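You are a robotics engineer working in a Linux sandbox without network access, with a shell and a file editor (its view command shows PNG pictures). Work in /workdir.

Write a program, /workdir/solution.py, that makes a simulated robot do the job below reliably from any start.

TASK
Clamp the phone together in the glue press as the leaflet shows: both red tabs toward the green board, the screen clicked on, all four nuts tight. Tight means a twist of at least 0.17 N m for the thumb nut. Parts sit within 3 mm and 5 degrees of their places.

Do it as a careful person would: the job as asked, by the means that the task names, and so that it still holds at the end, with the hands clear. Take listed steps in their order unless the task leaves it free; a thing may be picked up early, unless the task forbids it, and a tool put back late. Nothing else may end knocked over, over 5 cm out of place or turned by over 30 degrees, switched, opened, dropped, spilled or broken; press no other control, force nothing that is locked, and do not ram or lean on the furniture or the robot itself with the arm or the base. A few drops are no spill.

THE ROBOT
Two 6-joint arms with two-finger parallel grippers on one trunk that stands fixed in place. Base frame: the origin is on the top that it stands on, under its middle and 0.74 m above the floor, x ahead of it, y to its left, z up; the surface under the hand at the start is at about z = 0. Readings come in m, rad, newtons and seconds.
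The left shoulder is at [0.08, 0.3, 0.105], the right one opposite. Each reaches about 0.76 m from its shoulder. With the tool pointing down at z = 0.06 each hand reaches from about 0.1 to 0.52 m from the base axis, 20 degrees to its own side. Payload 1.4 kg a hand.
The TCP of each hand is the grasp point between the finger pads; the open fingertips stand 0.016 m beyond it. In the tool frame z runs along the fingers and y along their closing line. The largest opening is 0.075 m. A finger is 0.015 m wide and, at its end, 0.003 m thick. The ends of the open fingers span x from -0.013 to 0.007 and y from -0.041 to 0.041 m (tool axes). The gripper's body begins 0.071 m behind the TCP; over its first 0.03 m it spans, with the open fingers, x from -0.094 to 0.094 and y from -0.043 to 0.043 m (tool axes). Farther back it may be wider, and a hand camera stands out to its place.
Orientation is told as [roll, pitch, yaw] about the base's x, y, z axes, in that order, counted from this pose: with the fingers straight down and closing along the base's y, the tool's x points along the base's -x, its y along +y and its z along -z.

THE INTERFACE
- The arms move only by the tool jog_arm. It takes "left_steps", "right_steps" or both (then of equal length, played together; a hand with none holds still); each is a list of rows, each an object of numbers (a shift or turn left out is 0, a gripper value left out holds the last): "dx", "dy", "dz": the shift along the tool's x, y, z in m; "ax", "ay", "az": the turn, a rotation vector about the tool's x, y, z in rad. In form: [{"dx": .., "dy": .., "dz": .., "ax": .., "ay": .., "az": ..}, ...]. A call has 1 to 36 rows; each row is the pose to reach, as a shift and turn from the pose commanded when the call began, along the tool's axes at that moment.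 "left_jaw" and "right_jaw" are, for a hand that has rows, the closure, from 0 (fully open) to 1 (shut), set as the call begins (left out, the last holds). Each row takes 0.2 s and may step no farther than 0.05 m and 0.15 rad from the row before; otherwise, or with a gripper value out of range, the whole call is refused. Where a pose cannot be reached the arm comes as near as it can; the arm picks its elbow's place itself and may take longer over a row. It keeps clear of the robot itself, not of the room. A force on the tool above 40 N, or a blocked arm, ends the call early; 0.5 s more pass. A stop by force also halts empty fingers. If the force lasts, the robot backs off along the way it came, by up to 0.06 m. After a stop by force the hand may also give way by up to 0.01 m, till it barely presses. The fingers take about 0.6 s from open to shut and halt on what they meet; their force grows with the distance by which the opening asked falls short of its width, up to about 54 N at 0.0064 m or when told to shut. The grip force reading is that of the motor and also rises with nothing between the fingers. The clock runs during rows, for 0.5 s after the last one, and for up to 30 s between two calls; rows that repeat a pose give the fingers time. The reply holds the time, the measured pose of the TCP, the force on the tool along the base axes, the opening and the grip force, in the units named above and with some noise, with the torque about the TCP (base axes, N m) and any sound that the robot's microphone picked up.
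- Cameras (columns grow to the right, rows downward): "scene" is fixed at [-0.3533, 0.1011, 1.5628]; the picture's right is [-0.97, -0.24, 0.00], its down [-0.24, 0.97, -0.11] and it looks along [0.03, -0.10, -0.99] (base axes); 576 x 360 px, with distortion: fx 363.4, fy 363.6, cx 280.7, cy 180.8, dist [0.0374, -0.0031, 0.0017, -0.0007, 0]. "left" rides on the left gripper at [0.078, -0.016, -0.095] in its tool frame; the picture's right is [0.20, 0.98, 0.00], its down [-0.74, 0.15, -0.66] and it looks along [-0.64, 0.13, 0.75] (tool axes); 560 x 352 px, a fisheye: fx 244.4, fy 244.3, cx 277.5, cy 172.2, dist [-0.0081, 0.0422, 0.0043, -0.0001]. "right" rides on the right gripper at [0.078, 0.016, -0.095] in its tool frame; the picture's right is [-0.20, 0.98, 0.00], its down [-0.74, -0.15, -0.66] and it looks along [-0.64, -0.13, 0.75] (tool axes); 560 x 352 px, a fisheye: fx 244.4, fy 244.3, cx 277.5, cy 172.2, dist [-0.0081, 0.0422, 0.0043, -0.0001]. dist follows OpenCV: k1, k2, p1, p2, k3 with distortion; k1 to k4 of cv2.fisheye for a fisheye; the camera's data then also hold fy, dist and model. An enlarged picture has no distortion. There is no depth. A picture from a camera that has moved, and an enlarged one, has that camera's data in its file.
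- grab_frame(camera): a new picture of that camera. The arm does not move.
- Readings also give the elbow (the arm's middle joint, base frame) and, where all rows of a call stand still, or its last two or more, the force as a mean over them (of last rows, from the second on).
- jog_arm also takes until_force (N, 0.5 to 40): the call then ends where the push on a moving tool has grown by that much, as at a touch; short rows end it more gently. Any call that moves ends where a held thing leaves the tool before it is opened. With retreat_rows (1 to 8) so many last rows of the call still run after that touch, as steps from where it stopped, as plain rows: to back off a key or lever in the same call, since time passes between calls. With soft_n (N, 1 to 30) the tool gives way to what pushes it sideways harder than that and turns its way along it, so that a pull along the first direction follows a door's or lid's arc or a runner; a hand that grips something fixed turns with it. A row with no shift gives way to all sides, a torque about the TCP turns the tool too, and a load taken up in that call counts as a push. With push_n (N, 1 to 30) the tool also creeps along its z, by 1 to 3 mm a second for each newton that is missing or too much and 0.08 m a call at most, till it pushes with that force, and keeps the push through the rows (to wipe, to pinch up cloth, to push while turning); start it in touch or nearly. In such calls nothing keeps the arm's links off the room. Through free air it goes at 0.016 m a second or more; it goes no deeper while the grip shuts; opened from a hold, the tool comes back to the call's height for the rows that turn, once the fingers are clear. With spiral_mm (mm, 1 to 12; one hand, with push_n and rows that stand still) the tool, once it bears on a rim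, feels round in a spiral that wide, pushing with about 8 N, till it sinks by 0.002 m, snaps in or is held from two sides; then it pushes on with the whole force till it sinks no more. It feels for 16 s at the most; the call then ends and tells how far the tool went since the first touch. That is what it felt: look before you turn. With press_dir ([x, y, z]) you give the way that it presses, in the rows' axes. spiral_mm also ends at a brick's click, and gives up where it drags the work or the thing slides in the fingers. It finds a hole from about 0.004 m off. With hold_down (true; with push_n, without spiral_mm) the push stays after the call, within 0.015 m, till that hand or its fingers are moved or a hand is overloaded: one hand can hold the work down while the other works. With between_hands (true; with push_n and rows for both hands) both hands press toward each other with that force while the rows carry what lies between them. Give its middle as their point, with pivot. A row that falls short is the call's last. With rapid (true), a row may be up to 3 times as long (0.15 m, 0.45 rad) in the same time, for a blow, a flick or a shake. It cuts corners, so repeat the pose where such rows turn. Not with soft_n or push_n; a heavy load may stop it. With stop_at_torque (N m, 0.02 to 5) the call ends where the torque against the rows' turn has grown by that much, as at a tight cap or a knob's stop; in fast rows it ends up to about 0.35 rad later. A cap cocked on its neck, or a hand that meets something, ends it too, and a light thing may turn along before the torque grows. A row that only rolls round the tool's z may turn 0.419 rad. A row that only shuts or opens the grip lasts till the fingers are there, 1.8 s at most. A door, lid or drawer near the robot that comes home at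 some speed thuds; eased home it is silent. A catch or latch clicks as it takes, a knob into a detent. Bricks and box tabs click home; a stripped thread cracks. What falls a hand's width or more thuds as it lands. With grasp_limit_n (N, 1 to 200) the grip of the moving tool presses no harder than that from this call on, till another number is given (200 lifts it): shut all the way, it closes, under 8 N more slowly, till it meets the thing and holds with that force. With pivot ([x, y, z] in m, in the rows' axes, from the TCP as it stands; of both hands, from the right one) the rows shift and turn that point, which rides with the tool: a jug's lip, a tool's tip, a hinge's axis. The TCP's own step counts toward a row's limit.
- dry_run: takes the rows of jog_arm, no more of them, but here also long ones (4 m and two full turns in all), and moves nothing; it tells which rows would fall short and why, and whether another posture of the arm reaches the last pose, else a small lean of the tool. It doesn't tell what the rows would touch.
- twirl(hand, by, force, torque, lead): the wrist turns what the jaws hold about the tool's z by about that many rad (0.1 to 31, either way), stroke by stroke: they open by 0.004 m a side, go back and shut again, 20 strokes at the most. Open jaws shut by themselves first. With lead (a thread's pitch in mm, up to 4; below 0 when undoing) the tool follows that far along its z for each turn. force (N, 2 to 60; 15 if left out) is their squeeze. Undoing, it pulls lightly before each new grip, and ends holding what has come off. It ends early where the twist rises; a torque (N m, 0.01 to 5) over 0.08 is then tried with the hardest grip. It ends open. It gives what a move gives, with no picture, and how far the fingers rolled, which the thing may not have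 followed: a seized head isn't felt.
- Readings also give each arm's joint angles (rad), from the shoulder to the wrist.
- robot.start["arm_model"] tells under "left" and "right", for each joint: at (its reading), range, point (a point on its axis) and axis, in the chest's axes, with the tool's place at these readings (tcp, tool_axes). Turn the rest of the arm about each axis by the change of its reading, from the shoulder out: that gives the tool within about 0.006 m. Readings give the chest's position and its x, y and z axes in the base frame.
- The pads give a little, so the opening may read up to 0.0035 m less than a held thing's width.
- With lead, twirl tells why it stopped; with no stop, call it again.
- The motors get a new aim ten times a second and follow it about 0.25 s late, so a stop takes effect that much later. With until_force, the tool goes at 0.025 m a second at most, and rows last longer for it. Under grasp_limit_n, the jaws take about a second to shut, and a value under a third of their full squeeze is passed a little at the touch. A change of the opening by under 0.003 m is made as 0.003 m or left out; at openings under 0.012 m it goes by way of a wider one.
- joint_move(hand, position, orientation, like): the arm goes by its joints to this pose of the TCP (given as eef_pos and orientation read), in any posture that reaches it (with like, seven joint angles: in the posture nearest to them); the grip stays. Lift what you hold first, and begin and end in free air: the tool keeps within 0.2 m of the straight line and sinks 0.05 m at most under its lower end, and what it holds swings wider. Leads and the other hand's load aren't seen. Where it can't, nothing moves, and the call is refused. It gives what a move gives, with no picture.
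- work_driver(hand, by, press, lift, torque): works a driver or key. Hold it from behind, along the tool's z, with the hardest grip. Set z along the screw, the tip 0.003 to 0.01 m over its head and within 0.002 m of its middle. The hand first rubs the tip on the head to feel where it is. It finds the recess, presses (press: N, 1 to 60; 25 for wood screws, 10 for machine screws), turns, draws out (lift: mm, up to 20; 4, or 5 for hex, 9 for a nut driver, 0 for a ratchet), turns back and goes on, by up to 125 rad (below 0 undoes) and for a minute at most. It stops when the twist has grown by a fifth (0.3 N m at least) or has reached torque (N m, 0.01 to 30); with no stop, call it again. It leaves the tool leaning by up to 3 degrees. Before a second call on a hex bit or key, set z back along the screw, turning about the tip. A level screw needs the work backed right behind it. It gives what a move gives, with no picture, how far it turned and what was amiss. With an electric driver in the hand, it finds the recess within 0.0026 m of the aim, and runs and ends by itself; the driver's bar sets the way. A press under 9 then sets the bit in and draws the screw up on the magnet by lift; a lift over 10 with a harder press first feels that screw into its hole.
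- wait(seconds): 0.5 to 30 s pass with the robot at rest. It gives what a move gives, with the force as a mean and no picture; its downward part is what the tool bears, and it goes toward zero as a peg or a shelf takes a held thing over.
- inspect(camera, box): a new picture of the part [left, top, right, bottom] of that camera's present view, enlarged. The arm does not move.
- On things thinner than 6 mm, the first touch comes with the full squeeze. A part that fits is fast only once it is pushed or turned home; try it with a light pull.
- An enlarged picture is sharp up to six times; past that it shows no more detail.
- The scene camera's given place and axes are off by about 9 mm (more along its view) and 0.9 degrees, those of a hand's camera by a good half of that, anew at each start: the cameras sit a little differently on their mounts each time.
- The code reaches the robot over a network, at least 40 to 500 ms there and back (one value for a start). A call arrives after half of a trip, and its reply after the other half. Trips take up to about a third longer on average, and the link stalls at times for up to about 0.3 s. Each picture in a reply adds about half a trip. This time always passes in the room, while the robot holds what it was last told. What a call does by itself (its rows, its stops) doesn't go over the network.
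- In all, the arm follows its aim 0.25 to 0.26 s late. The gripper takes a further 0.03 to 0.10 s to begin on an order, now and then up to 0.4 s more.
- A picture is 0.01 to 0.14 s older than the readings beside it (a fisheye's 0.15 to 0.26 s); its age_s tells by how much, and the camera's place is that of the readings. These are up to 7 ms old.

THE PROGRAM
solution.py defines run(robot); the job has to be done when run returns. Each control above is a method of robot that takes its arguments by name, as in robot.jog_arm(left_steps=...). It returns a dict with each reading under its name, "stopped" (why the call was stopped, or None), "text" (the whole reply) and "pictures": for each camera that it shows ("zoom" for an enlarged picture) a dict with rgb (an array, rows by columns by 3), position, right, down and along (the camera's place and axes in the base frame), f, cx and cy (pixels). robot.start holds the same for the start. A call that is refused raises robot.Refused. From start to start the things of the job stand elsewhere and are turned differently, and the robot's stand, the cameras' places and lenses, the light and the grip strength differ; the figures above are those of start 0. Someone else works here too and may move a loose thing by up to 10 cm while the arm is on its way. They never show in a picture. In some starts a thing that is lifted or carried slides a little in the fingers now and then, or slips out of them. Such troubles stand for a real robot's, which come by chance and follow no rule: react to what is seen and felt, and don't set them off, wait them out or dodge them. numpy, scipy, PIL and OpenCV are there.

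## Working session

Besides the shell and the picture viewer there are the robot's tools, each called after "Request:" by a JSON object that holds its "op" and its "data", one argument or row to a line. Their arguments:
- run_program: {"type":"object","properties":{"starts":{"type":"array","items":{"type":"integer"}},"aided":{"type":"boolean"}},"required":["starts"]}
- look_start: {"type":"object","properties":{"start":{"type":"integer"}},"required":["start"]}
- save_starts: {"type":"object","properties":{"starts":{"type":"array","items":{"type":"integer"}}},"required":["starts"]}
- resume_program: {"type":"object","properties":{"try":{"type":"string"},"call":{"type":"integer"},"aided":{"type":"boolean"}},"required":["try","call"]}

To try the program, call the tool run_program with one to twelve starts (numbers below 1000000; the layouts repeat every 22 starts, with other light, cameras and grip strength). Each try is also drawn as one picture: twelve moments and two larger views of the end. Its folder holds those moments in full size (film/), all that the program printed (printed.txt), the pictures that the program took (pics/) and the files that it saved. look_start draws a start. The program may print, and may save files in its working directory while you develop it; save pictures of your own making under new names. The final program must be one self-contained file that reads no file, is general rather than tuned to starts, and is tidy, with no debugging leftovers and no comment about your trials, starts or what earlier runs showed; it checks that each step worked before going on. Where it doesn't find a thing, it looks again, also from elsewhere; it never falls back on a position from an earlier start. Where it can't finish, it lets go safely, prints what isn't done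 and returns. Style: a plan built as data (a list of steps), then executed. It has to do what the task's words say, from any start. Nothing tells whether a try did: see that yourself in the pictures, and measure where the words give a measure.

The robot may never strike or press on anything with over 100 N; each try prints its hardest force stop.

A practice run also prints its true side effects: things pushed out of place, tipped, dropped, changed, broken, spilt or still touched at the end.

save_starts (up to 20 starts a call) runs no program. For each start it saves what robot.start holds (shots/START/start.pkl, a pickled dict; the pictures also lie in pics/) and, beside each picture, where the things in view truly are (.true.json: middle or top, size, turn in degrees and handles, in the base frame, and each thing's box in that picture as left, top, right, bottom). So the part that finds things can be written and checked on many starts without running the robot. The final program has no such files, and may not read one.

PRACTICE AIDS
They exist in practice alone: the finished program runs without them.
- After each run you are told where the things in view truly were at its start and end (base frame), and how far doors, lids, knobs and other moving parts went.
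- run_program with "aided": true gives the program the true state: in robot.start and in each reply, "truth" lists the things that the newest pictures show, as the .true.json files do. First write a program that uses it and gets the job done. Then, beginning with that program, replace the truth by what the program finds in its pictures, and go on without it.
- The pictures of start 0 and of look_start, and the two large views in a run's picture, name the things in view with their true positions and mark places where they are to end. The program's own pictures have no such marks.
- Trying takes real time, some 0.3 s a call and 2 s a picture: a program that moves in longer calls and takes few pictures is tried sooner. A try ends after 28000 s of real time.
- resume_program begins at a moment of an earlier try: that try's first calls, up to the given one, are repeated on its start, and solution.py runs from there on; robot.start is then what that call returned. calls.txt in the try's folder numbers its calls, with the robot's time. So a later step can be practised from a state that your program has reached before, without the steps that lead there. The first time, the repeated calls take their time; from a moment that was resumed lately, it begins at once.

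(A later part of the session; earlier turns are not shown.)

Request:
{"op": "run_program", "data": {
  "starts": [29,51,73,36,25,27,28,31,32,37,38,41],
  "aided": true
}}

```text
start 29: the program ran to its end; ended at 2118 s after 1038 calls; force stops 0; side effects: none; picture: runs/025_start29/film.png
truly, at the start (base frame, m): end stop middle [0.35, 0.034, 0.013], turned 114.0 degrees; end stop middle [0.417, 0.002, 0.013], turned -45.0 degrees; open phone body middle [0.433, 0.438, 0.015], turned -126.0 degrees; slim battery middle [0.504, 0.1, 0.002], turned -84.0 degrees; press pad middle [0.161, 0.045, 0.016], turned -135.0 degrees; pressure plate middle [0.232, 0.215, 0.013], turned -130.0 degrees; clamp bar middle [0.277, -0.072, 0.017], turned -45.0 degrees; clamp bar middle [0.313, -0.107, 0.017], turned -45.0 degrees; replacement screen middle [0.511, 0.382, 0.013], turned -126.0 degrees; thumb nut middle [0.514, 0.186, 0.007], turned -4.0 degrees; thumb nut middle [0.422, 0.113, 0.007], turned 141.0 degrees; thumb nut middle [0.384, -0.23, 0.007], turned -161.0 degrees; thumb nut middle [0.121, -0.064, 0.007], turned 23.0 degrees; parts rest middle [0.509, 0.384, 0.006], turned -126.0 degrees; parts rest middle [0.233, -0.028, 0.006], turned -135.0 degrees; leaflet middle [0.573, -0.064, 0.133], turned -135.0 degrees
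truly, at the end (base frame, m): end stop middle [0.288, 0.126, 0.025], turned -135.0 degrees; end stop middle [0.383, 0.221, 0.025], turned 45.0 degrees; open phone body middle [0.335, 0.173, 0.023], turned -135.0 degrees; press pad middle [0.335, 0.173, 0.032], turned -135.0 degrees; pressure plate middle [0.336, 0.173, 0.049], turned 45.0 degrees; clamp bar middle [0.311, 0.148, 0.047], turned -135.0 degrees; clamp bar middle [0.361, 0.198, 0.047], turned 45.0 degrees; replacement screen middle [0.335, 0.173, 0.027], turned -135.0 degrees; thumb nut middle [0.277, 0.181, 0.059], turned 120.0 degrees; thumb nut middle [0.328, 0.232, 0.059], turned 7.0 degrees; thumb nut middle [0.395, 0.165, 0.059], turned 119.0 degrees; thumb nut middle [0.344, 0.115, 0.059], turned -102.0 degrees; parts rest middle [0.233, -0.028, 0.006], turned -135.0 degrees; parts rest middle [0.509, 0.384, 0.006], turned -126.0 degrees; leaflet middle [0.573, -0.064, 0.133], turned -135.0 degrees
Trouble: the battery is not where it was.
Trouble: the clamp bar lies a little off.
Trouble: the clamp bar lies a little off.
[#1038 t=2118 r=3407] DONE cpu 312

start 51: the program ran to its end; ended at 2534 s after 1092 calls; force stops 0; side effects: none; picture: runs/025_start51/film.png
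truly, at the start (base frame, m): end stop middle [0.35, 0.034, 0.013], turned 114.0 degrees; end stop middle [0.417, 0.002, 0.013], turned -45.0 degrees; open phone body middle [0.433, 0.438, 0.015], turned -126.0 degrees; slim battery middle [0.504, 0.1, 0.002], turned -84.0 degrees; press pad middle [0.161, 0.045, 0.016], turned -135.0 degrees; pressure plate middle [0.232, 0.215, 0.013], turned -130.0 degrees; clamp bar middle [0.277, -0.072, 0.017], turned -45.0 degrees; clamp bar middle [0.313, -0.107, 0.017], turned -45.0 degrees; replacement screen middle [0.511, 0.382, 0.013], turned -126.0 degrees; thumb nut middle [0.514, 0.186, 0.007], turned -4.0 degrees; thumb nut middle [0.422, 0.113, 0.007], turned 141.0 degrees; thumb nut middle [0.384, -0.23, 0.007], turned -161.0 degrees; thumb nut middle [0.121, -0.064, 0.007], turned 23.0 degrees; parts rest middle [0.509, 0.384, 0.006], turned -126.0 degrees; parts rest middle [0.233, -0.028, 0.006], turned -135.0 degrees; leaflet middle [0.573, -0.064, 0.133], turned -135.0 degrees
truly, at the end (base frame, m): end stop middle [0.289, 0.125, 0.025], turned -135.0 degrees; end stop middle [0.383, 0.221, 0.025], turned 45.0 degrees; open phone body middle [0.336, 0.172, 0.023], turned -135.0 degrees; press pad middle [0.335, 0.173, 0.032], turned -134.0 degrees; pressure plate middle [0.335, 0.173, 0.049], turned 46.0 degrees; clamp bar middle [0.311, 0.148, 0.047], turned -135.0 degrees; clamp bar middle [0.361, 0.198, 0.047], turned 45.0 degrees; replacement screen middle [0.336, 0.172, 0.027], turned -135.0 degrees; thumb nut middle [0.277, 0.181, 0.059], turned 102.0 degrees; thumb nut middle [0.344, 0.115, 0.059], turned 65.0 degrees; thumb nut middle [0.395, 0.165, 0.059], turned -21.0 degrees; thumb nut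 middle [0.328, 0.232, 0.059], turned -120.0 degrees; parts rest middle [0.233, -0.028, 0.006], turned -135.0 degrees; leaflet middle [0.573, -0.064, 0.133], turned -135.0 degrees; parts rest middle [0.509, 0.384, 0.006], turned -126.0 degrees
Trouble: the end stop is not where it was.
Trouble: the phone body is not in the fingers.
Trouble: the battery is not in the fingers.
Trouble: the battery does not sit in its place.
Trouble: the battery does not sit in its place.
[#1092 t=2534 r=3790] DONE cpu 329

start 73: the program ran to its end; ended at 2093 s after 979 calls; force stops 0; side effects: none; picture: runs/025_start73/film.png
truly, at the start (base frame, m): end stop middle [0.35, 0.034, 0.013], turned 114.0 degrees; end stop middle [0.417, 0.002, 0.013], turned -45.0 degrees; open phone body middle [0.433, 0.438, 0.015], turned -126.0 degrees; slim battery middle [0.504, 0.1, 0.002], turned -84.0 degrees; press pad middle [0.161, 0.045, 0.016], turned -135.0 degrees; pressure plate middle [0.232, 0.215, 0.013], turned -130.0 degrees; clamp bar middle [0.277, -0.072, 0.017], turned -45.0 degrees; clamp bar middle [0.313, -0.107, 0.017], turned -45.0 degrees; replacement screen middle [0.511, 0.382, 0.013], turned -126.0 degrees; thumb nut middle [0.514, 0.186, 0.007], turned -4.0 degrees; thumb nut middle [0.422, 0.113, 0.007], turned 141.0 degrees; thumb nut middle [0.384, -0.23, 0.007], turned -161.0 degrees; thumb nut middle [0.121, -0.064, 0.007], turned 23.0 degrees; parts rest middle [0.509, 0.384, 0.006], turned -126.0 degrees; parts rest middle [0.233, -0.028, 0.006], turned -135.0 degrees; leaflet middle [0.573, -0.064, 0.133], turned -135.0 degrees
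truly, at the end (base frame, m): end stop middle [0.288, 0.126, 0.025], turned -135.0 degrees; end stop middle [0.383, 0.221, 0.025], turned 45.0 degrees; open phone body middle [0.335, 0.173, 0.023], turned -135.0 degrees; press pad middle [0.336, 0.173, 0.032], turned -135.0 degrees; pressure plate middle [0.336, 0.172, 0.049], turned 45.0 degrees; clamp bar middle [0.311, 0.148, 0.047], turned -135.0 degrees; clamp bar middle [0.362, 0.199, 0.047], turned -136.0 degrees; replacement screen middle [0.335, 0.173, 0.027], turned -136.0 degrees; thumb nut middle [0.277, 0.181, 0.059], turned 106.0 degrees; thumb nut middle [0.344, 0.115, 0.059], turned 53.0 degrees; thumb nut middle [0.395, 0.165, 0.059], turned 150.0 degrees; thumb nut middle [0.328, 0.232, 0.059], turned -120.0 degrees; parts rest middle [0.233, -0.028, 0.006], turned -135.0 degrees; leaflet middle [0.573, -0.064, 0.133], turned -135.0 degrees; parts rest middle [0.509, 0.384, 0.006], turned -126.0 degrees
[#979 t=2093 r=3386] DONE cpu 245

start 36: the program ran to its end; ended at 2221 s after 960 calls; force stops 0; side effects: none; picture: runs/025_start36/film.png
truly, at the start (base frame, m): end stop middle [0.36, 0.143, 0.013], turned 81.0 degrees; end stop middle [0.379, 0.004, 0.013], turned 174.0 degrees; open phone body middle [0.243, 0.264, 0.015], turned -92.0 degrees; slim battery middle [0.172, 0.088, 0.008], turned -124.0 degrees; press pad middle [0.202, -0.258, 0.016], turned -89.0 degrees; pressure plate middle [0.283, -0.301, 0.022], turned -88.0 degrees; clamp bar middle [0.367, -0.255, 0.017], turned 1.0 degrees; clamp bar middle [0.417, -0.254, 0.017], turned 1.0 degrees; replacement screen middle [0.339, 0.26, 0.013], turned -92.0 degrees; thumb nut middle [0.266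, 0.154, 0.007], turned -47.0 degrees; thumb nut middle [0.375, 0.083, 0.007], turned -79.0 degrees; thumb nut middle [0.356, -0.135, 0.007], turned -168.0 degrees; parts rest middle [0.336, 0.26, 0.006], turned -92.0 degrees; parts rest middle [0.305, -0.256, 0.006], turned -89.0 degrees; scrap tray middle [0.37, 0.51, 0.012], turned -90.0 degrees; cracked lcd middle [0.24, 0.52, 0.015], turned -90.0 degrees
truly, at the end (base frame, m): end stop middle [0.265, 0.077, 0.025], turned 90.0 degrees; end stop middle [0.265, -0.057, 0.025], turned -90.0 degrees; open phone body middle [0.266, 0.011, 0.023], turned -90.0 degrees; press pad middle [0.266, 0.01, 0.032], turned -91.0 degrees; pressure plate middle [0.264, 0.009, 0.049], turned 90.0 degrees; clamp bar middle [0.266, 0.046, 0.047], turned -91.0 degrees; clamp bar middle [0.266, -0.025, 0.047], turned -90.0 degrees; replacement screen middle [0.266, 0.011, 0.027], turned -90.0 degrees; thumb nut middle [0.218, -0.026, 0.059], turned -113.0 degrees; thumb nut middle [0.218, 0.046, 0.059], turned 147.0 degrees; thumb nut middle [0.312, -0.026, 0.059], turned -144.0 degrees; thumb nut middle [0.312, 0.046, 0.059], turned 166.0 degrees; scrap tray middle [0.37, 0.51, 0.012], turned -90.0 degrees; handset back cover middle [0.255, 0.71, 0.038], turned -90.0 degrees; parts rest middle [0.305, -0.256, 0.006], turned -89.0 degrees; parts rest middle [0.336, 0.26, 0.006], turned -92.0 degrees
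Trouble: the thumb nut is not where it was.
[#960 t=2221 r=3417] DONE cpu 233

start 25: the program ran to its end; ended at 2108 s after 986 calls; force stops 0; side effects: none; picture: runs/025_start25/film.png
truly, at the start (base frame, m): end stop middle [0.391, 0.469, 0.013], turned -110.0 degrees; end stop middle [0.435, 0.106, 0.013], turned 173.0 degrees; open phone body middle [0.183, 0.324, 0.015], turned -97.0 degrees; slim battery middle [0.346, 0.192, 0.01], turned -163.0 degrees; press pad middle [0.139, -0.092, 0.016], turned -114.0 degrees; pressure plate middle [0.197, -0.216, 0.019], turned 78.0 degrees; clamp bar middle [0.29, -0.158, 0.017], turned -24.0 degrees; clamp bar middle [0.336, -0.178, 0.017], turned -24.0 degrees; replacement screen middle [0.278, 0.313, 0.013], turned -97.0 degrees; thumb nut middle [0.464, 0.22, 0.007], turned -168.0 degrees; thumb nut middle [0.411, -0.234, 0.007], turned -173.0 degrees; parts rest middle [0.275, 0.313, 0.006], turned -97.0 degrees; leaflet middle [0.608, 0.129, 0.133], turned -91.0 degrees; parts rest middle [0.233, -0.134, 0.006], turned -114.0 degrees; scrap tray middle [0.37, 0.61, 0.012], turned -90.0 degrees; cracked lcd middle [0.24, 0.62, 0.015], turned -90.0 degrees
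truly, at the end (base frame, m): end stop middle [0.265, 0.043, 0.025], turned -91.0 degrees; end stop middle [0.265, 0.177, 0.025], turned 90.0 degrees; open phone body middle [0.266, 0.111, 0.023], turned -90.0 degrees; press pad middle [0.265, 0.11, 0.032], turned -89.0 degrees; pressure plate middle [0.265, 0.111, 0.049], turned -90.0 degrees; clamp bar middle [0.266, 0.145, 0.047], turned 90.0 degrees; clamp bar middle [0.265, 0.075, 0.047], turned -90.0 degrees; replacement screen middle [0.266, 0.111, 0.027], turned -89.0 degrees; thumb nut middle [0.218, 0.146, 0.059], turned 93.0 degrees; thumb nut middle [0.312, 0.146, 0.059], turned 176.0 degrees; thumb nut middle [0.312, 0.074, 0.059], turned 106.0 degrees; thumb nut middle [0.218, 0.074, 0.059], turned -106.0 degrees; parts rest middle [0.275, 0.313, 0.006], turned -97.0 degrees; scrap tray middle [0.37, 0.61, 0.012], turned -90.0 degrees; parts rest middle [0.233, -0.134, 0.006], turned -114.0 degrees; handset back cover middle [0.255, 0.81, 0.038], turned -90.0 degrees
[#986 t=2108 r=3344] DONE cpu 289

start 27: the program ran to its end; ended at 2049 s after 967 calls; force stops 0; side effects: none; picture: runs/025_start27/film.png
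truly, at the start (base frame, m): end stop middle [0.43, 0.055, 0.013], turned 26.0 degrees; end stop middle [0.37, -0.143, 0.013], turned 152.0 degrees; open phone body middle [0.232, 0.175, 0.015], turned -90.0 degrees; slim battery middle [0.467, 0.187, 0.008], turned -100.0 degrees; press pad middle [0.233, -0.304, 0.016], turned -82.0 degrees; pressure plate middle [0.154, -0.151, 0.013], turned -92.0 degrees; clamp bar middle [0.396, -0.282, 0.017], turned 8.0 degrees; clamp bar middle [0.446, -0.275, 0.017], turned 8.0 degrees; replacement screen middle [0.328, 0.175, 0.013], turned -90.0 degrees; thumb nut middle [0.164, 0.013, 0.007], turned -38.0 degrees; thumb nut middle [0.37, 0.269, 0.007], turned -91.0 degrees; thumb nut middle [0.089, -0.047, 0.007], turned -115.0 degrees; thumb nut middle [0.068, -0.154, 0.007], turned -149.0 degrees; parts rest middle [0.335, -0.29, 0.006], turned -82.0 degrees; parts rest middle [0.325, 0.175, 0.006], turned -90.0 degrees; scrap tray middle [0.37, 0.46, 0.012], turned -90.0 degrees
truly, at the end (base frame, m): end stop middle [0.265, 0.027, 0.025], turned 90.0 degrees; end stop middle [0.265, -0.107, 0.025], turned -90.0 degrees; open phone body middle [0.266, -0.039, 0.023], turned -90.0 degrees; press pad middle [0.265, -0.041, 0.032], turned 90.0 degrees; pressure plate middle [0.265, -0.041, 0.049], turned 90.0 degrees; clamp bar middle [0.265, -0.004, 0.047], turned -90.0 degrees; clamp bar middle [0.265, -0.075, 0.047], turned -90.0 degrees; replacement screen middle [0.266, -0.039, 0.027], turned -90.0 degrees; thumb nut middle [0.312, -0.076, 0.059], turned -55.0 degrees; thumb nut middle [0.218, -0.004, 0.059], turned -180.0 degrees; thumb nut middle [0.218, -0.076, 0.059], turned -112.0 degrees; thumb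 nut middle [0.312, -0.004, 0.059], turned 91.0 degrees; handset back cover middle [0.255, 0.66, 0.038], turned -90.0 degrees; scrap tray middle [0.37, 0.46, 0.012], turned -90.0 degrees; parts rest middle [0.335, -0.29, 0.006], turned -82.0 degrees; screw stand middle [0.37, 0.66, 0.006], turned -90.0 degrees
Trouble: the battery is not where it was.
Trouble: the battery does not sit in its place.
[#967 t=2049 r=3321] DONE cpu 294

start 28: the program ran to its end; ended at 1840 s after 793 calls; force stops 0; side effects: none; picture: runs/025_start28/film.png
truly, at the start (base frame, m): end stop middle [0.394, 0.181, 0.013], turned -99.0 degrees; end stop middle [0.365, 0.095, 0.013], turned 12.0 degrees; open phone body middle [0.263, 0.284, 0.015], turned -81.0 degrees; slim battery middle [0.37, 0.39, 0.01], turned 72.0 degrees; press pad middle [0.233, -0.173, 0.016], turned -83.0 degrees; pressure plate middle [0.325, -0.161, 0.025], turned -83.0 degrees; clamp bar middle [0.396, -0.152, 0.017], turned 7.0 degrees; clamp bar middle [0.446, -0.145, 0.017], turned 7.0 degrees; replacement screen middle [0.358, 0.298, 0.013], turned -81.0 degrees; thumb nut middle [0.466, 0.017, 0.007], turned 178.0 degrees; thumb nut middle [0.444, 0.068, 0.007], turned -167.0 degrees; parts rest middle [0.355, 0.298, 0.006], turned -81.0 degrees; parts rest middle [0.335, -0.16, 0.006], turned -83.0 degrees; scrap tray middle [0.37, 0.56, 0.012], turned -90.0 degrees; leaflet middle [0.614, 0.06, 0.133], turned -90.0 degrees; cracked lcd middle [0.24, 0.57, 0.015], turned -90.0 degrees
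truly, at the end (base frame, m): end stop middle [0.265, -0.007, 0.025], turned -90.0 degrees; end stop middle [0.265, 0.127, 0.025], turned 90.0 degrees; open phone body middle [0.265, 0.061, 0.023], turned -90.0 degrees; press pad middle [0.265, 0.059, 0.033], turned -91.0 degrees; pressure plate middle [0.265, 0.06, 0.05], turned -90.0 degrees; clamp bar middle [0.265, 0.096, 0.048], turned 90.0 degrees; clamp bar middle [0.265, 0.024, 0.048], turned -90.0 degrees; replacement screen middle [0.265, 0.061, 0.028], turned -91.0 degrees; thumb nut middle [0.218, 0.096, 0.06], turned 64.0 degrees; thumb nut middle [0.359, 0.031, 0.007], turned -113.0 degrees; thumb nut middle [0.312, 0.024, 0.06], turned 110.0 degrees; cracked lcd middle [0.24, 0.57, 0.015], turned -90.0 degrees; parts rest middle [0.24, 0.57, 0.006], turned -90.0 degrees; scrap tray middle [0.37, 0.56, 0.012], turned -90.0 degrees; parts rest middle [0.355, 0.298, 0.006], turned -81.0 degrees; cover thumb screw middle [0.255, 0.707, 0.044], turned -90.0 degrees
Trouble: the pressure plate does not sit in its place.
Trouble: the thumb nut is not where it was.
Trouble: the thumb nut is not in the fingers.
Trouble: the nut does not catch its thread.
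Trouble: the nut does not catch its thread.
Trouble: the nut does not catch its thread.
Trouble: the nut does not catch its thread.
Trouble: the thumb nut is not where it was.
Trouble: the nut does not catch its thread.
Trouble: the nut does not catch its thread.
[#793 t=1840 r=2881] Not done: screw nut 3 on; screw nut 4 on cpu 218

start 31: the program ran to its end; ended at 2303 s after 1030 calls; force stops 0; side effects: none; picture: runs/025_start31/film.png
truly, at the start (base frame, m): end stop middle [0.435, 0.069, 0.013], turned 9.0 degrees; end stop middle [0.468, -0.045, 0.013], turned 27.0 degrees; open phone body middle [0.236, 0.23, 0.015], turned -74.0 degrees; slim battery middle [0.334, 0.217, 0.016], turned 133.0 degrees; press pad middle [0.261, -0.277, 0.016], turned -67.0 degrees; pressure plate middle [0.347, -0.241, 0.025], turned -67.0 degrees; clamp bar middle [0.413, -0.213, 0.017], turned 23.0 degrees; clamp bar middle [0.459, -0.194, 0.017], turned 23.0 degrees; replacement screen middle [0.328, 0.257, 0.013], turned -74.0 degrees; thumb nut middle [0.435, 0.141, 0.007], turned -50.0 degrees; thumb nut middle [0.382, 0.002, 0.007], turned -89.0 degrees; thumb nut middle [0.341, 0.086, 0.007], turned 178.0 degrees; parts rest middle [0.356, -0.237, 0.006], turned -67.0 degrees; parts rest middle [0.325, 0.256, 0.006], turned -74.0 degrees; scrap tray middle [0.37, 0.51, 0.012], turned -90.0 degrees; cracked lcd middle [0.24, 0.52, 0.015], turned -90.0 degrees
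truly, at the end (base frame, m): end stop middle [0.265, -0.057, 0.025], turned -90.0 degrees; end stop middle [0.265, 0.077, 0.025], turned 90.0 degrees; open phone body middle [0.265, 0.011, 0.023], turned -90.0 degrees; press pad middle [0.266, 0.01, 0.032], turned -90.0 degrees; pressure plate middle [0.265, 0.01, 0.049], turned -90.0 degrees; clamp bar middle [0.265, -0.026, 0.047], turned -90.0 degrees; clamp bar middle [0.265, 0.045, 0.047], turned -90.0 degrees; replacement screen middle [0.265, 0.011, 0.027], turned -90.0 degrees; thumb nut middle [0.218, 0.046, 0.059], turned -4.0 degrees; thumb nut middle [0.312, 0.046, 0.059], turned 95.0 degrees; thumb nut middle [0.312, -0.026, 0.059], turned -78.0 degrees; thumb nut middle [0.218, -0.026, 0.059], turned 103.0 degrees; scrap tray middle [0.37, 0.51, 0.012], turned -90.0 degrees; handset back cover middle [0.255, 0.71, 0.038], turned -90.0 degrees; parts rest middle [0.326, 0.256, 0.006], turned -74.0 degrees; parts rest middle [0.356, -0.237, 0.006], turned -67.0 degrees
Trouble: the fingers have missed the battery.
Trouble: the battery is not in the fingers.
[#1030 t=2303 r=3435] DONE cpu 247

start 32: the program ran to its end; ended at 2077 s after 1000 calls; force stops 0; side effects: none; picture: runs/025_start32/film.png
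truly, at the start (base frame, m): end stop middle [0.413, 0.094, 0.013], turned -101.0 degrees; end stop middle [0.425, -0.034, 0.013], turned -104.0 degrees; open phone body middle [0.248, 0.197, 0.015], turned -89.0 degrees; slim battery middle [0.342, 0.284, 0.011], turned 54.0 degrees; press pad middle [0.177, -0.208, 0.016], turned -99.0 degrees; pressure plate middle [0.268, -0.238, 0.025], turned 96.0 degrees; clamp bar middle [0.34, -0.233, 0.017], turned -9.0 degrees; clamp bar middle [0.39, -0.24, 0.017], turned -9.0 degrees; replacement screen middle [0.344, 0.199, 0.013], turned -89.0 degrees; thumb nut middle [0.468, -0.351, 0.007], turned 122.0 degrees; thumb nut middle [0.449, -0.125, 0.007], turned -162.0 degrees; parts rest middle [0.341, 0.199, 0.006], turned -89.0 degrees; parts rest middle [0.279, -0.224, 0.006], turned -99.0 degrees; scrap tray middle [0.37, 0.51, 0.012], turned -90.0 degrees; cracked lcd middle [0.24, 0.52, 0.015], turned -90.0 degrees; parts rest middle [0.24, 0.52, 0.006], turned -90.0 degrees
truly, at the end (base frame, m): end stop middle [0.265, 0.077, 0.025], turned 90.0 degrees; end stop middle [0.265, -0.056, 0.025], turned -90.0 degrees; open phone body middle [0.266, 0.011, 0.023], turned -90.0 degrees; press pad middle [0.266, 0.01, 0.032], turned -90.0 degrees; pressure plate middle [0.265, 0.01, 0.049], turned 90.0 degrees; clamp bar middle [0.264, 0.045, 0.047], turned -90.0 degrees; clamp bar middle [0.265, -0.026, 0.047], turned -90.0 degrees; replacement screen middle [0.266, 0.011, 0.027], turned -90.0 degrees; thumb nut middle [0.312, -0.026, 0.059], turned -90.0 degrees; thumb nut middle [0.312, 0.046, 0.059], turned 123.0 degrees; thumb nut middle [0.218, 0.046, 0.059], turned -178.0 degrees; thumb nut middle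 [0.218, -0.026, 0.059], turned 21.0 degrees; scrap tray middle [0.37, 0.51, 0.012], turned -90.0 degrees; handset back cover middle [0.255, 0.71, 0.038], turned -90.0 degrees; parts rest middle [0.279, -0.224, 0.006], turned -99.0 degrees; screw stand middle [0.37, 0.71, 0.006], turned -90.0 degrees
Trouble: the thumb nut is not where it was.
[#1000 t=2077 r=3219] DONE cpu 231

start 37: the program ran to its end; ended at 2272 s after 1072 calls; force stops 0; side effects: none; picture: runs/025_start37/film.png
truly, at the start (base frame, m): end stop middle [0.436, 0.129, 0.013], turned -152.0 degrees; end stop middle [0.475, -0.018, 0.013], turned 11.0 degrees; open phone body middle [0.202, 0.377, 0.015], turned -107.0 degrees; slim battery middle [0.278, 0.202, 0.014], turned 17.0 degrees; press pad middle [0.24, -0.135, 0.016], turned -95.0 degrees; pressure plate middle [0.332, -0.143, 0.025], turned -95.0 degrees; clamp bar middle [0.404, -0.149, 0.017], turned -5.0 degrees; clamp bar middle [0.454, -0.154, 0.017], turned -5.0 degrees; replacement screen middle [0.293, 0.349, 0.013], turned -107.0 degrees; thumb nut middle [0.384, 0.057, 0.007], turned 173.0 degrees; thumb nut middle [0.14, 0.226, 0.007], turned -164.0 degrees; thumb nut middle [0.335, -0.008, 0.007], turned -57.0 degrees; thumb nut middle [0.407, 0.204, 0.007], turned -168.0 degrees; parts rest middle [0.29, 0.349, 0.006], turned -107.0 degrees; parts rest middle [0.342, -0.144, 0.006], turned -95.0 degrees; leaflet middle [0.614, 0.11, 0.133], turned -90.0 degrees
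truly, at the end (base frame, m): end stop middle [0.265, 0.043, 0.025], turned -90.0 degrees; end stop middle [0.265, 0.177, 0.025], turned 90.0 degrees; open phone body middle [0.265, 0.111, 0.023], turned -90.0 degrees; press pad middle [0.265, 0.109, 0.032], turned -90.0 degrees; pressure plate middle [0.265, 0.111, 0.049], turned 90.0 degrees; clamp bar middle [0.265, 0.145, 0.047], turned 90.0 degrees; clamp bar middle [0.266, 0.075, 0.047], turned -90.0 degrees; replacement screen middle [0.265, 0.111, 0.027], turned -90.0 degrees; thumb nut middle [0.312, 0.074, 0.059], turned 56.0 degrees; thumb nut middle [0.312, 0.146, 0.059], turned 129.0 degrees; thumb nut middle [0.218, 0.074, 0.059], turned 53.0 degrees; thumb nut middle [0.218, 0.146, 0.059], turned 46.0 degrees; parts rest middle [0.29, 0.349, 0.006], turned -107.0 degrees; scrap tray middle [0.37, 0.61, 0.012], turned -90.0 degrees; handset back cover middle [0.255, 0.81, 0.038], turned -90.0 degrees; handset chassis middle [0.255, 0.81, 0.028], turned -90.0 degrees
Trouble: the phone body is not where it was.
Trouble: the pad does not sit in its place.
[#1072 t=2272 r=3591] DONE cpu 378

start 38: the program ran to its end; ended at 1880 s after 935 calls; force stops 0; side effects: none; picture: runs/025_start38/film.png
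truly, at the start (base frame, m): end stop middle [0.465, 0.079, 0.013], turned -29.0 degrees; end stop middle [0.115, 0.027, 0.013], turned 95.0 degrees; open phone body middle [0.248, 0.212, 0.015], turned -75.0 degrees; slim battery middle [0.382, 0.071, 0.002], turned -168.0 degrees; press pad middle [0.212, -0.228, 0.016], turned -86.0 degrees; pressure plate middle [0.314, -0.253, 0.024], turned 104.0 degrees; clamp bar middle [0.377, -0.217, 0.017], turned 4.0 degrees; clamp bar middle [0.427, -0.214, 0.017], turned 4.0 degrees; replacement screen middle [0.34, 0.237, 0.013], turned -75.0 degrees; thumb nut middle [0.114, 0.095, 0.007], turned -59.0 degrees; thumb nut middle [0.38, 0.127, 0.007], turned -47.0 degrees; thumb nut middle [0.191, -0.097, 0.007], turned -4.0 degrees; thumb nut middle [0.367, -0.047, 0.007], turned -67.0 degrees; parts rest middle [0.337, 0.237, 0.006], turned -75.0 degrees; parts rest middle [0.315, -0.221, 0.006], turned -86.0 degrees; scrap tray middle [0.37, 0.51, 0.012], turned -90.0 degrees
truly, at the end (base frame, m): end stop middle [0.265, 0.077, 0.025], turned 90.0 degrees; end stop middle [0.265, -0.056, 0.025], turned -90.0 degrees; open phone body middle [0.265, 0.011, 0.023], turned -90.0 degrees; press pad middle [0.265, 0.01, 0.032], turned -90.0 degrees; pressure plate middle [0.266, 0.011, 0.049], turned -90.0 degrees; clamp bar middle [0.266, 0.045, 0.047], turned -90.0 degrees; clamp bar middle [0.266, -0.026, 0.047], turned -90.0 degrees; replacement screen middle [0.265, 0.011, 0.027], turned -90.0 degrees; thumb nut middle [0.312, -0.026, 0.059], turned 10.0 degrees; thumb nut middle [0.312, 0.046, 0.059], turned -146.0 degrees; thumb nut middle [0.218, 0.046, 0.059], turned 68.0 degrees; thumb nut middle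 [0.218, -0.026, 0.059], turned -112.0 degrees; parts rest middle [0.24, 0.52, 0.006], turned -90.0 degrees; scrap tray middle [0.37, 0.51, 0.012], turned -90.0 degrees; handset back cover middle [0.255, 0.71, 0.038], turned -90.0 degrees; handset chassis middle [0.255, 0.71, 0.028], turned -90.0 degrees
[#935 t=1880 r=3039] DONE cpu 221

start 41: the program ran to its end; ended at 2245 s after 1006 calls; force stops 0; side effects: none; picture: runs/025_start41/film.png
truly, at the start (base frame, m): end stop middle [0.368, 0.24, 0.013], turned -165.0 degrees; end stop middle [0.331, 0.078, 0.013], turned -95.0 degrees; open phone body middle [0.111, 0.483, 0.015], turned -104.0 degrees; slim battery middle [0.259, 0.33, 0.002], turned 179.0 degrees; press pad middle [0.233, -0.037, 0.016], turned -87.0 degrees; pressure plate middle [0.144, 0.134, 0.019], turned 48.0 degrees; clamp bar middle [0.398, -0.03, 0.017], turned 3.0 degrees; clamp bar middle [0.448, -0.028, 0.017], turned 3.0 degrees; replacement screen middle [0.204, 0.46, 0.013], turned -104.0 degrees; thumb nut middle [0.475, 0.122, 0.007], turned 127.0 degrees; thumb nut middle [0.476, 0.372, 0.007], turned 36.0 degrees; thumb nut middle [0.367, 0.521, 0.007], turned 92.0 degrees; thumb nut middle [0.519, -0.035, 0.007], turned -120.0 degrees; leaflet middle [0.614, 0.21, 0.133], turned -90.0 degrees; parts rest middle [0.201, 0.46, 0.006], turned -104.0 degrees; parts rest middle [0.336, -0.033, 0.006], turned -87.0 degrees
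truly, at the end (base frame, m): end stop middle [0.265, 0.143, 0.025], turned -90.0 degrees; end stop middle [0.265, 0.277, 0.025], turned 89.0 degrees; open phone body middle [0.264, 0.209, 0.023], turned -90.0 degrees; press pad middle [0.264, 0.211, 0.032], turned -90.0 degrees; pressure plate middle [0.265, 0.21, 0.049], turned 90.0 degrees; clamp bar middle [0.266, 0.175, 0.047], turned 90.0 degrees; clamp bar middle [0.264, 0.245, 0.047], turned 90.0 degrees; replacement screen middle [0.264, 0.209, 0.027], turned -90.0 degrees; thumb nut middle [0.218, 0.246, 0.059], turned 177.0 degrees; thumb nut middle [0.218, 0.174, 0.059], turned -158.0 degrees; thumb nut middle [0.312, 0.174, 0.059], turned -44.0 degrees; thumb nut middle [0.312, 0.246, 0.059], turned 125.0 degrees; parts rest middle [0.201, 0.46, 0.006], turned -104.0 degrees; cracked lcd middle [0.24, 0.72, 0.015], turned -90.0 degrees; parts rest middle [0.24, 0.72, 0.006], turned -90.0 degrees; scrap tray middle [0.37, 0.71, 0.012], turned -90.0 degrees
Trouble: the end stop is not where it was.
Trouble: the battery does not sit in its place.
[#1006 t=2245 r=3506] DONE cpu 274
```

```bash
cd /workdir; sed -n '/screw nut 3 on/,$p' runs/025_start28/say.txt | cut -c1-170 | grep -v "press 0\|press 1" | head -90
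```

```text
[#445 t=1054 r=1791] ===== screw nut 3 on cpu 168
[#445 t=1054 r=1791]   sweep left 31
[#445 t=1054 r=1791]   sweep right 31
[#445 t=1054 r=1792] plan left thumb nut direct cost 1.32 hold [  -2.06    0.85   21.83    5.26   -7.87 -112.3 ] open 0.0376
[#448 t=1062 r=1800] things GONE []
[#451 t=1068 r=1808]   close 0.91 98 [ 0.06  3.22  2.53 -0.77 -1.54  0.01] at [468.38  19.12   1.28  -0.13   0.03   0.04] f 931
[#453 t=1072 r=1811]   down [ 0.25  0.46  0.6   0.05 -0.16 -0.34] [0.7, -1.3, 0.8]
[#454 t=1074 r=1813]   grip 0.0223 26.6 [ 0.65  0.    1.14 -0.    0.35  0.  ]
#456 jog_arm stopped in row 5 (left hand): the held thing left the tool 
[#456 t=1078 r=1818]   STOP [0.2, -1.2, -0.5] [0.0, 0.0, -0.01] 0.0007
Trouble: the thumb nut is not in the fingers.
[#457 t=1079 r=1819] TROUBLE
[#460 t=1081 r=1823] things 
     thumb nut      [446.  48.  -4.   3.  -5.   0.] merit 54 NEW GONE []
[#460 t=1081 r=1824] plan left thumb nut direct cost 0.00 hold [   0.      0.     19.5     0.      0.   -112.51] open 0.0376
[#463 t=1086 r=1829] things GONE []
[#466 t=1090 r=1835]   close 0.86 93 [-1.26  1.35  1.24 -3.75  3.79 -0.1 ] at [444.78  49.84  -3.81  -0.03   0.31  -0.12] f 926
[#468 t=1094 r=1839]   down [ 0.94 -0.51 -0.6  -0.2  -0.24 -0.12] [-0.4, -1.2, 3.9]
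[#469 t=1096 r=1841]   grip 0.0227 25.6 [-0.53  0.    0.36 -0.   -0.32 -0.  ]
[#473 t=1102 r=1855]   load 0 0.89 71 [ 1.43  0.12  0.4  -0.37  0.01  0.17]
[#473 t=1102 r=1855]   off [ 0.63 -1.71  2.34 -0.45  0.26  0.81]
[#475 t=1111 r=1867]   settled [ 0.18  0.02 -0.08 -0.06 -0.11 -0.03]
[#476 t=1113 r=1870]   lowered 0.0 [ 0.02 -0.13 -0.53 -0.17  0.03  0.04] [0.3, 1.2, -0.1]
[#478 t=1118 r=1879]   pull 1.9 [-0.65  0.4   6.27  0.06  0.12 -0.24] [0.4, -0.6, -1.4] [   0.02    0.91   -1.06    0.08    0.21 -108.39]
[#482 t=1124 r=1892]   load 0 0.87 68 [ 1.23  0.15  0.67 -0.17 -0.14  0.16]
[#482 t=1124 r=1892]   off [ 0.21  0.69  0.68 -0.12  0.02  0.54]
[#485 t=1137 r=1910]   settled [ 0.11  0.05 -0.82  0.04  0.04  0.06]
[#486 t=1139 r=1913]   lowered 0.0 [-0.45  0.1  -0.43  0.07  0.05  0.  ] [0.7, -0.4, -0.2]
[#488 t=1144 r=1921]   pull 1.9 [-0.79  1.09  5.36  0.08  0.05 -0.35] [0.4, -0.6, -1.7] [  -0.25    1.54   -1.26    0.01    0.35 -108.68]
[#492 t=1150 r=1935]   load 0 0.87 68 [ 1.19  0.14  0.68 -0.25 -0.4   0.17]
[#492 t=1150 r=1935]   off [ 0.4   0.7   1.7  -0.06  0.26  0.66]
[#494 t=1160 r=1947]   settled [ 0.18 -0.26 -0.05 -0.14  0.03  0.08]
[#495 t=1162 r=1949]   lowered 0.0 [ 0.39 -0.27 -0.77  0.05 -0.02  0.  ] [0.3, 0.6, 0.3]
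[#497 t=1167 r=1957]   pull 1.9 [-0.66  0.21  6.44  0.04  0.08 -0.26] [-0.4, -1.3, -1.3] [   0.18    1.12   -1.     -0.      0.34 -108.34]
[#501 t=1173 r=1971]   load 0 0.91 71 [ 1.39  0.13  0.49 -0.09  0.29  0.19]
[#501 t=1173 r=1971]   off [ 0.02  0.82  0.43 -0.89 -0.49  0.83]
[#504 t=1186 r=1987]   settled [-0.37  0.26 -0.1   0.03  0.03  0.14]
[#505 t=1188 r=1989]   lowered 0.0 [ 0.57 -0.56 -0.24 -0.03 -0.02  0.11] [-0.2, -0.4, 0.7]
[#507 t=1194 r=1996]   pull 1.9 [-0.45 -0.01  5.31 -0.01  0.13 -0.29] [0.1, -0.4, -1.5] [   0.01    0.49   -1.43    0.12    0.11 -108.46]
Trouble: the nut does not catch its thread.
[#508 t=1194 r=1997] TROUBLE
[#516 t=1211 r=2020] things GONE []
[#516 t=1211 r=2022] plan left thumb nut direct cost 0.00 hold [  0.     0.    19.5    0.     0.   -90.01] open 0.0376
[#518 t=1214 r=2026] things GONE []
[#520 t=1217 r=2031]   close 0.85 91 [-1.32 -0.12 -0.21 -0.25 -0.3  -0.  ] at [360.71  29.73  -4.11  -0.1   -0.04  67.5 ] f 926
[#522 t=1222 r=2035]   down [ 1.3  -0.95 -0.23 -0.16 -0.25  0.01] [0.9, -1.6, 6.1]
[#523 t=1224 r=2037]   grip 0.0227 26.9 [-1.42  0.    0.21 -0.   -0.24  0.  ]
[#527 t=1229 r=2049]   load 0 0.89 59 [ 0.1   0.04  0.66 -0.02  0.09  0.09]
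[#527 t=1229 r=2049]   off [ 0.18 -0.25  1.91 -0.33 -0.11 -0.36]
[#529 t=1238 r=2060]   settled [ 0.26 -0.21 -0.45 -0.07 -0.15 -0.04]
[#530 t=1240 r=2062]   lowered 0.0 [-0.35  0.43 -1.42 -0.06  0.13  0.03] [-0.5, -0.3, 0.4]
[#532 t=1246 r=2070]   pull 1.9 [-0.58 -0.09  6.33  0.03  0.08 -0.26] [0.7, -0.2, -2.8] [  -0.26    0.9    -1.71   -0.11    0.16 -108.35]
[#536 t=1251 r=2083]   load 0 0.89 59 [ 0.09  0.02  0.66 -0.    0.03  0.09]
[#536 t=1251 r=2083]   off [ 0.8   0.62  1.26 -0.15 -0.17  0.74]
[#538 t=1260 r=2094]   settled [ 0.27  0.    0.41 -0.1   0.05  0.04]
[#539 t=1262 r=2096]   lowered 0.0 [-0.3  -0.51 -1.28  0.13  0.01 -0.12] [0.1, -0.4, 1.3]
[#541 t=1268 r=2103]   pull 1.9 [-0.57  0.17  5.84  0.12  0.12 -0.21] [-0.3, 0.2, -2.1] [   0.03    0.67   -1.28   -0.08    0.   -108.59]
[#545 t=1273 r=2115]   load 0 0.86 57 [ 0.3  -0.    0.39  0.01 -0.04  0.14]
[#545 t=1273 r=2115]   off [ 0.25 -0.01  1.23 -0.1  -0.01  0.72]
[#546 t=1279 r=2120]   settled [ 0.47  0.12 -0.34 -0.03 -0.09  0.  ]
[#547 t=1280 r=2122]   lowered 0.0 [-0.16 -0.35 -0.57 -0.14  0.01 -0.03] [-0.9, -1.0, 0.5]
[#549 t=1286 r=2130]   pull 1.9 [-0.06  0.09  6.06 -0.05  0.09 -0.15] [-0.1, -0.5, -2.1] [  -0.13    0.97   -0.9    -0.1     0.01 -108.38]
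[#553 t=1292 r=2141]   load 0 0.89 59 [0.13 0.04 0.61 0.08 0.05 0.12]
[#553 t=1292 r=2141]   off [-0.54  0.13  0.81 -0.13 -0.14  0.76]
[#556 t=1305 r=2154]   settled [ 0.09 -0.14 -0.49 -0.03 -0.08 -0.02]
[#557 t=1306 r=2156]   lowered 0.0 [-0.57 -0.07 -1.67  0.04 -0.04 -0.11] [-0.3, 1.3, 0.9]
[#559 t=1312 r=2163]   pull 1.9 [-0.76  0.53  5.69 -0.03  0.11 -0.33] [0.1, 0.9, -2.6] [  -0.86    0.88   -1.28    0.03    0.08 -108.37]
Trouble: the nut does not catch its thread.
[#560 t=1313 r=2163] TROUBLE
[#568 t=1329 r=2180] things GONE []
[#568 t=1329 r=2180] plan left thumb nut direct cost 0.00 hold [ 0.   0.  19.5  0.   0.   0. ] open 0.0376
[#570 t=1333 r=2185] things GONE []
[#572 t=1336 r=2190]   close 0.81 88 [-1.55 -0.94 -0.31 -1.43 -1.1  -0.  ] at [359.58  29.99  -4.23  -0.29  -0.02  44.99] f 926
[#574 t=1341 r=2192]   down [ 0.96 -0.63 -0.26 -0.27 -0.17  0.04] [1.1, -0.9, 5.1]
[#575 t=1342 r=2194]   grip 0.0223 31.6 [-0.01  0.    0.01  0.   -0.13  0.  ]
[#579 t=1350 r=2207]   load 0 0.9 61 [ 0.27  0.02  0.49  0.14  0.24 -0.04]
[#579 t=1350 r=2207]   off [-0.32 -1.13  2.94 -0.65 -0.13 -0.6 ]
[#580 t=1355 r=2212]   settled [ 0.18  0.28 -0.05 -0.05  0.03 -0.13]
[#581 t=1356 r=2215]   lowered 0.0 [ 0.83  0.24 -0.71  0.01 -0.01 -0.04] [-0.3, 0.8, 1.0]
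[#583 t=1362 r=2221]   pull 1.89 [-0.62 -0.4   6.1   0.08  0.08 -0.32] [-0.2, -0.1, -1.4] [  -0.52    0.62   -1.32    0.05    0.06 -107.97]
[#587 t=1368 r=2235]   load 0 0.85 57 [ 0.27 -0.02  0.5  -0.06  0.67 -0.05]
[#587 t=1368 r=2235]   off [ 0.4   0.39  0.37 -0.39 -0.07  0.6 ]
[#589 t=1377 r=2246]   settled [ 0.14 -0.04  0.   -0.11 -0.1  -0.  ]
[#590 t=1379 r=2248]   lowered 0.0 [-0.52 -0.06 -1.35 -0.08 -0.08 -0.07] [0.0, 0.5, 0.4]
[#592 t=1384 r=2256]   pull 1.9 [-0.6   0.74  5.58  0.04  0.16 -0.19] [-0.2, -1.1, -1.9] [  -0.36    0.89   -0.92    0.13    0.1  -108.27]
[#596 t=1390 r=2269]   load 0 0.88 59 [ 0.19  0.    0.58  0.1   0.31 -0.03]
[#596 t=1390 r=2269]   off [ 1.09  1.23  0.55  0.21 -0.32  0.78]
[#597 t=1396 r=2275]   settled [-0.15  0.21 -0.29 -0.06 -0.07  0.05]
[#598 t=1398 r=2277]   lowered 0.0 [-0.3  -0.23 -0.15 -0.12 -0.11 -0.04] [0.3, 0.7, 1.3]
[#600 t=1403 r=2285]   pull 1.9 [-0.66 -0.02  6.85 -0.05  0.07 -0.07] [-0.4, 1.4, -2.2] [   0.62   -0.26   -1.      0.18   -0.09 -108.5 ]
```

```bash
cd /workdir; ls; ls dev tmp | head -150; wc -l dev/*.py; ls runs | tail -20
```

```text
dev
pics
runs
shots
solution.py
start0
tmp
dev:
base.py
build.sh
e1.py
e10.py
e11.py
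e12.py
e13.py
e14.py
e15.py
e2.py
e3.py
e4.py
e5.py
e6.py
e7.py
e8.py
e9.py
ed.py
full.py
lab.py
p0_geom.py
p1_model.py
p2_parts.py
p3_vision.py
p4_arm.py
p5_bench.py
p6_grasp.py
p7_work.py
rec.py
wrap.py

tmp:
a.png
b.png
base1.py
base2.py
base_poses.pkl
base_poses2.pkl
bp.py
cal1.py
cal2.py
cal3.py
claims_024_start30.pkl
claims_024_start36.pkl
det0.py
dev_bak1
dev_bak2
dev_bak3
dev_bak4
dev_bak5
dump.py
e60.py
e61.py
e62.py
e63.py
e64.py
e65.py
f.sh
fing.py
fing2.py
fing3.py
hard.pkl
m_left0.png
m_left1.png
m_right0.png
m_right1.png
m_scene0.png
m_scene1.png
mkck.py
mont.py
o1.py
o1.txt
o2.py
o2.txt
p7_old.py
parts1.py
parts2.pkl
parts2.py
plot.py
probe_feat.pkl
probe_rows.pkl
reach.py
rec_020_start15.pkl
rec_020_start19.pkl
rec_020_start2.pkl
rec_020_start8.pkl
routes.pkl
st_022_start13.pkl
st_022_start15.pkl
st_022_start19.pkl
st_022_start3.pkl
st_022_start4.pkl
st_022_start6.pkl
st_022_start7.pkl
st_022_start9.pkl
st_023_start0.pkl
st_023_start1.pkl
st_023_start10.pkl
st_023_start11.pkl
st_023_start12.pkl
st_023_start14.pkl
st_023_start16.pkl
st_023_start17.pkl
st_023_start19.pkl
st_023_start5.pkl
st_023_start6.pkl
st_023_start7.pkl
st_024_start17.pkl
st_024_start18.pkl
st_024_start23.pkl
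st_024_start24.pkl
st_024_start26.pkl
st_024_start29.pkl
st_024_start30.pkl
st_024_start33.pkl
st_024_start34.pkl
st_024_start35.pkl
st_024_start36.pkl
st_024_start44.pkl
steps.py
sv12.pkl
sv9.pkl
t1.py
t10.pkl
t10.py
t11.py
t12.py
t13.py
t14.py
t15.py
t16.py
t17.py
t18.py
t19.py
t2.py
t20.py
t21.py
t22.py
t23.py
t24.py
t25.py
t26.py
t27.py
t28.py
t29.py
t3.py
t30.py
t31.py
t32.py
    66 dev/base.py
    23 dev/e1.py
     9 dev/e10.py
    29 dev/e11.py
    32 dev/e12.py
    47 dev/e13.py
    40 dev/e14.py
    34 dev/e15.py
    22 dev/e2.py
    32 dev/e3.py
    24 dev/e4.py
    24 dev/e5.py
    20 dev/e6.py
     7 dev/e7.py
    28 dev/e8.py
    29 dev/e9.py
     2 dev/ed.py
    12 dev/full.py
   122 dev/lab.py
   117 dev/p0_geom.py
   129 dev/p1_model.py
   128 dev/p2_parts.py
   406 dev/p3_vision.py
   312 dev/p4_arm.py
   439 dev/p5_bench.py
   178 dev/p6_grasp.py
   611 dev/p7_work.py
     3 dev/rec.py
    87 dev/wrap.py
  3012 total
024_start26
024_start29
024_start30
024_start33
024_start34
024_start35
024_start36
024_start44
025_start25
025_start27
025_start28
025_start29
025_start31
025_start32
025_start36
025_start37
025_start38
025_start41
025_start51
025_start73
```

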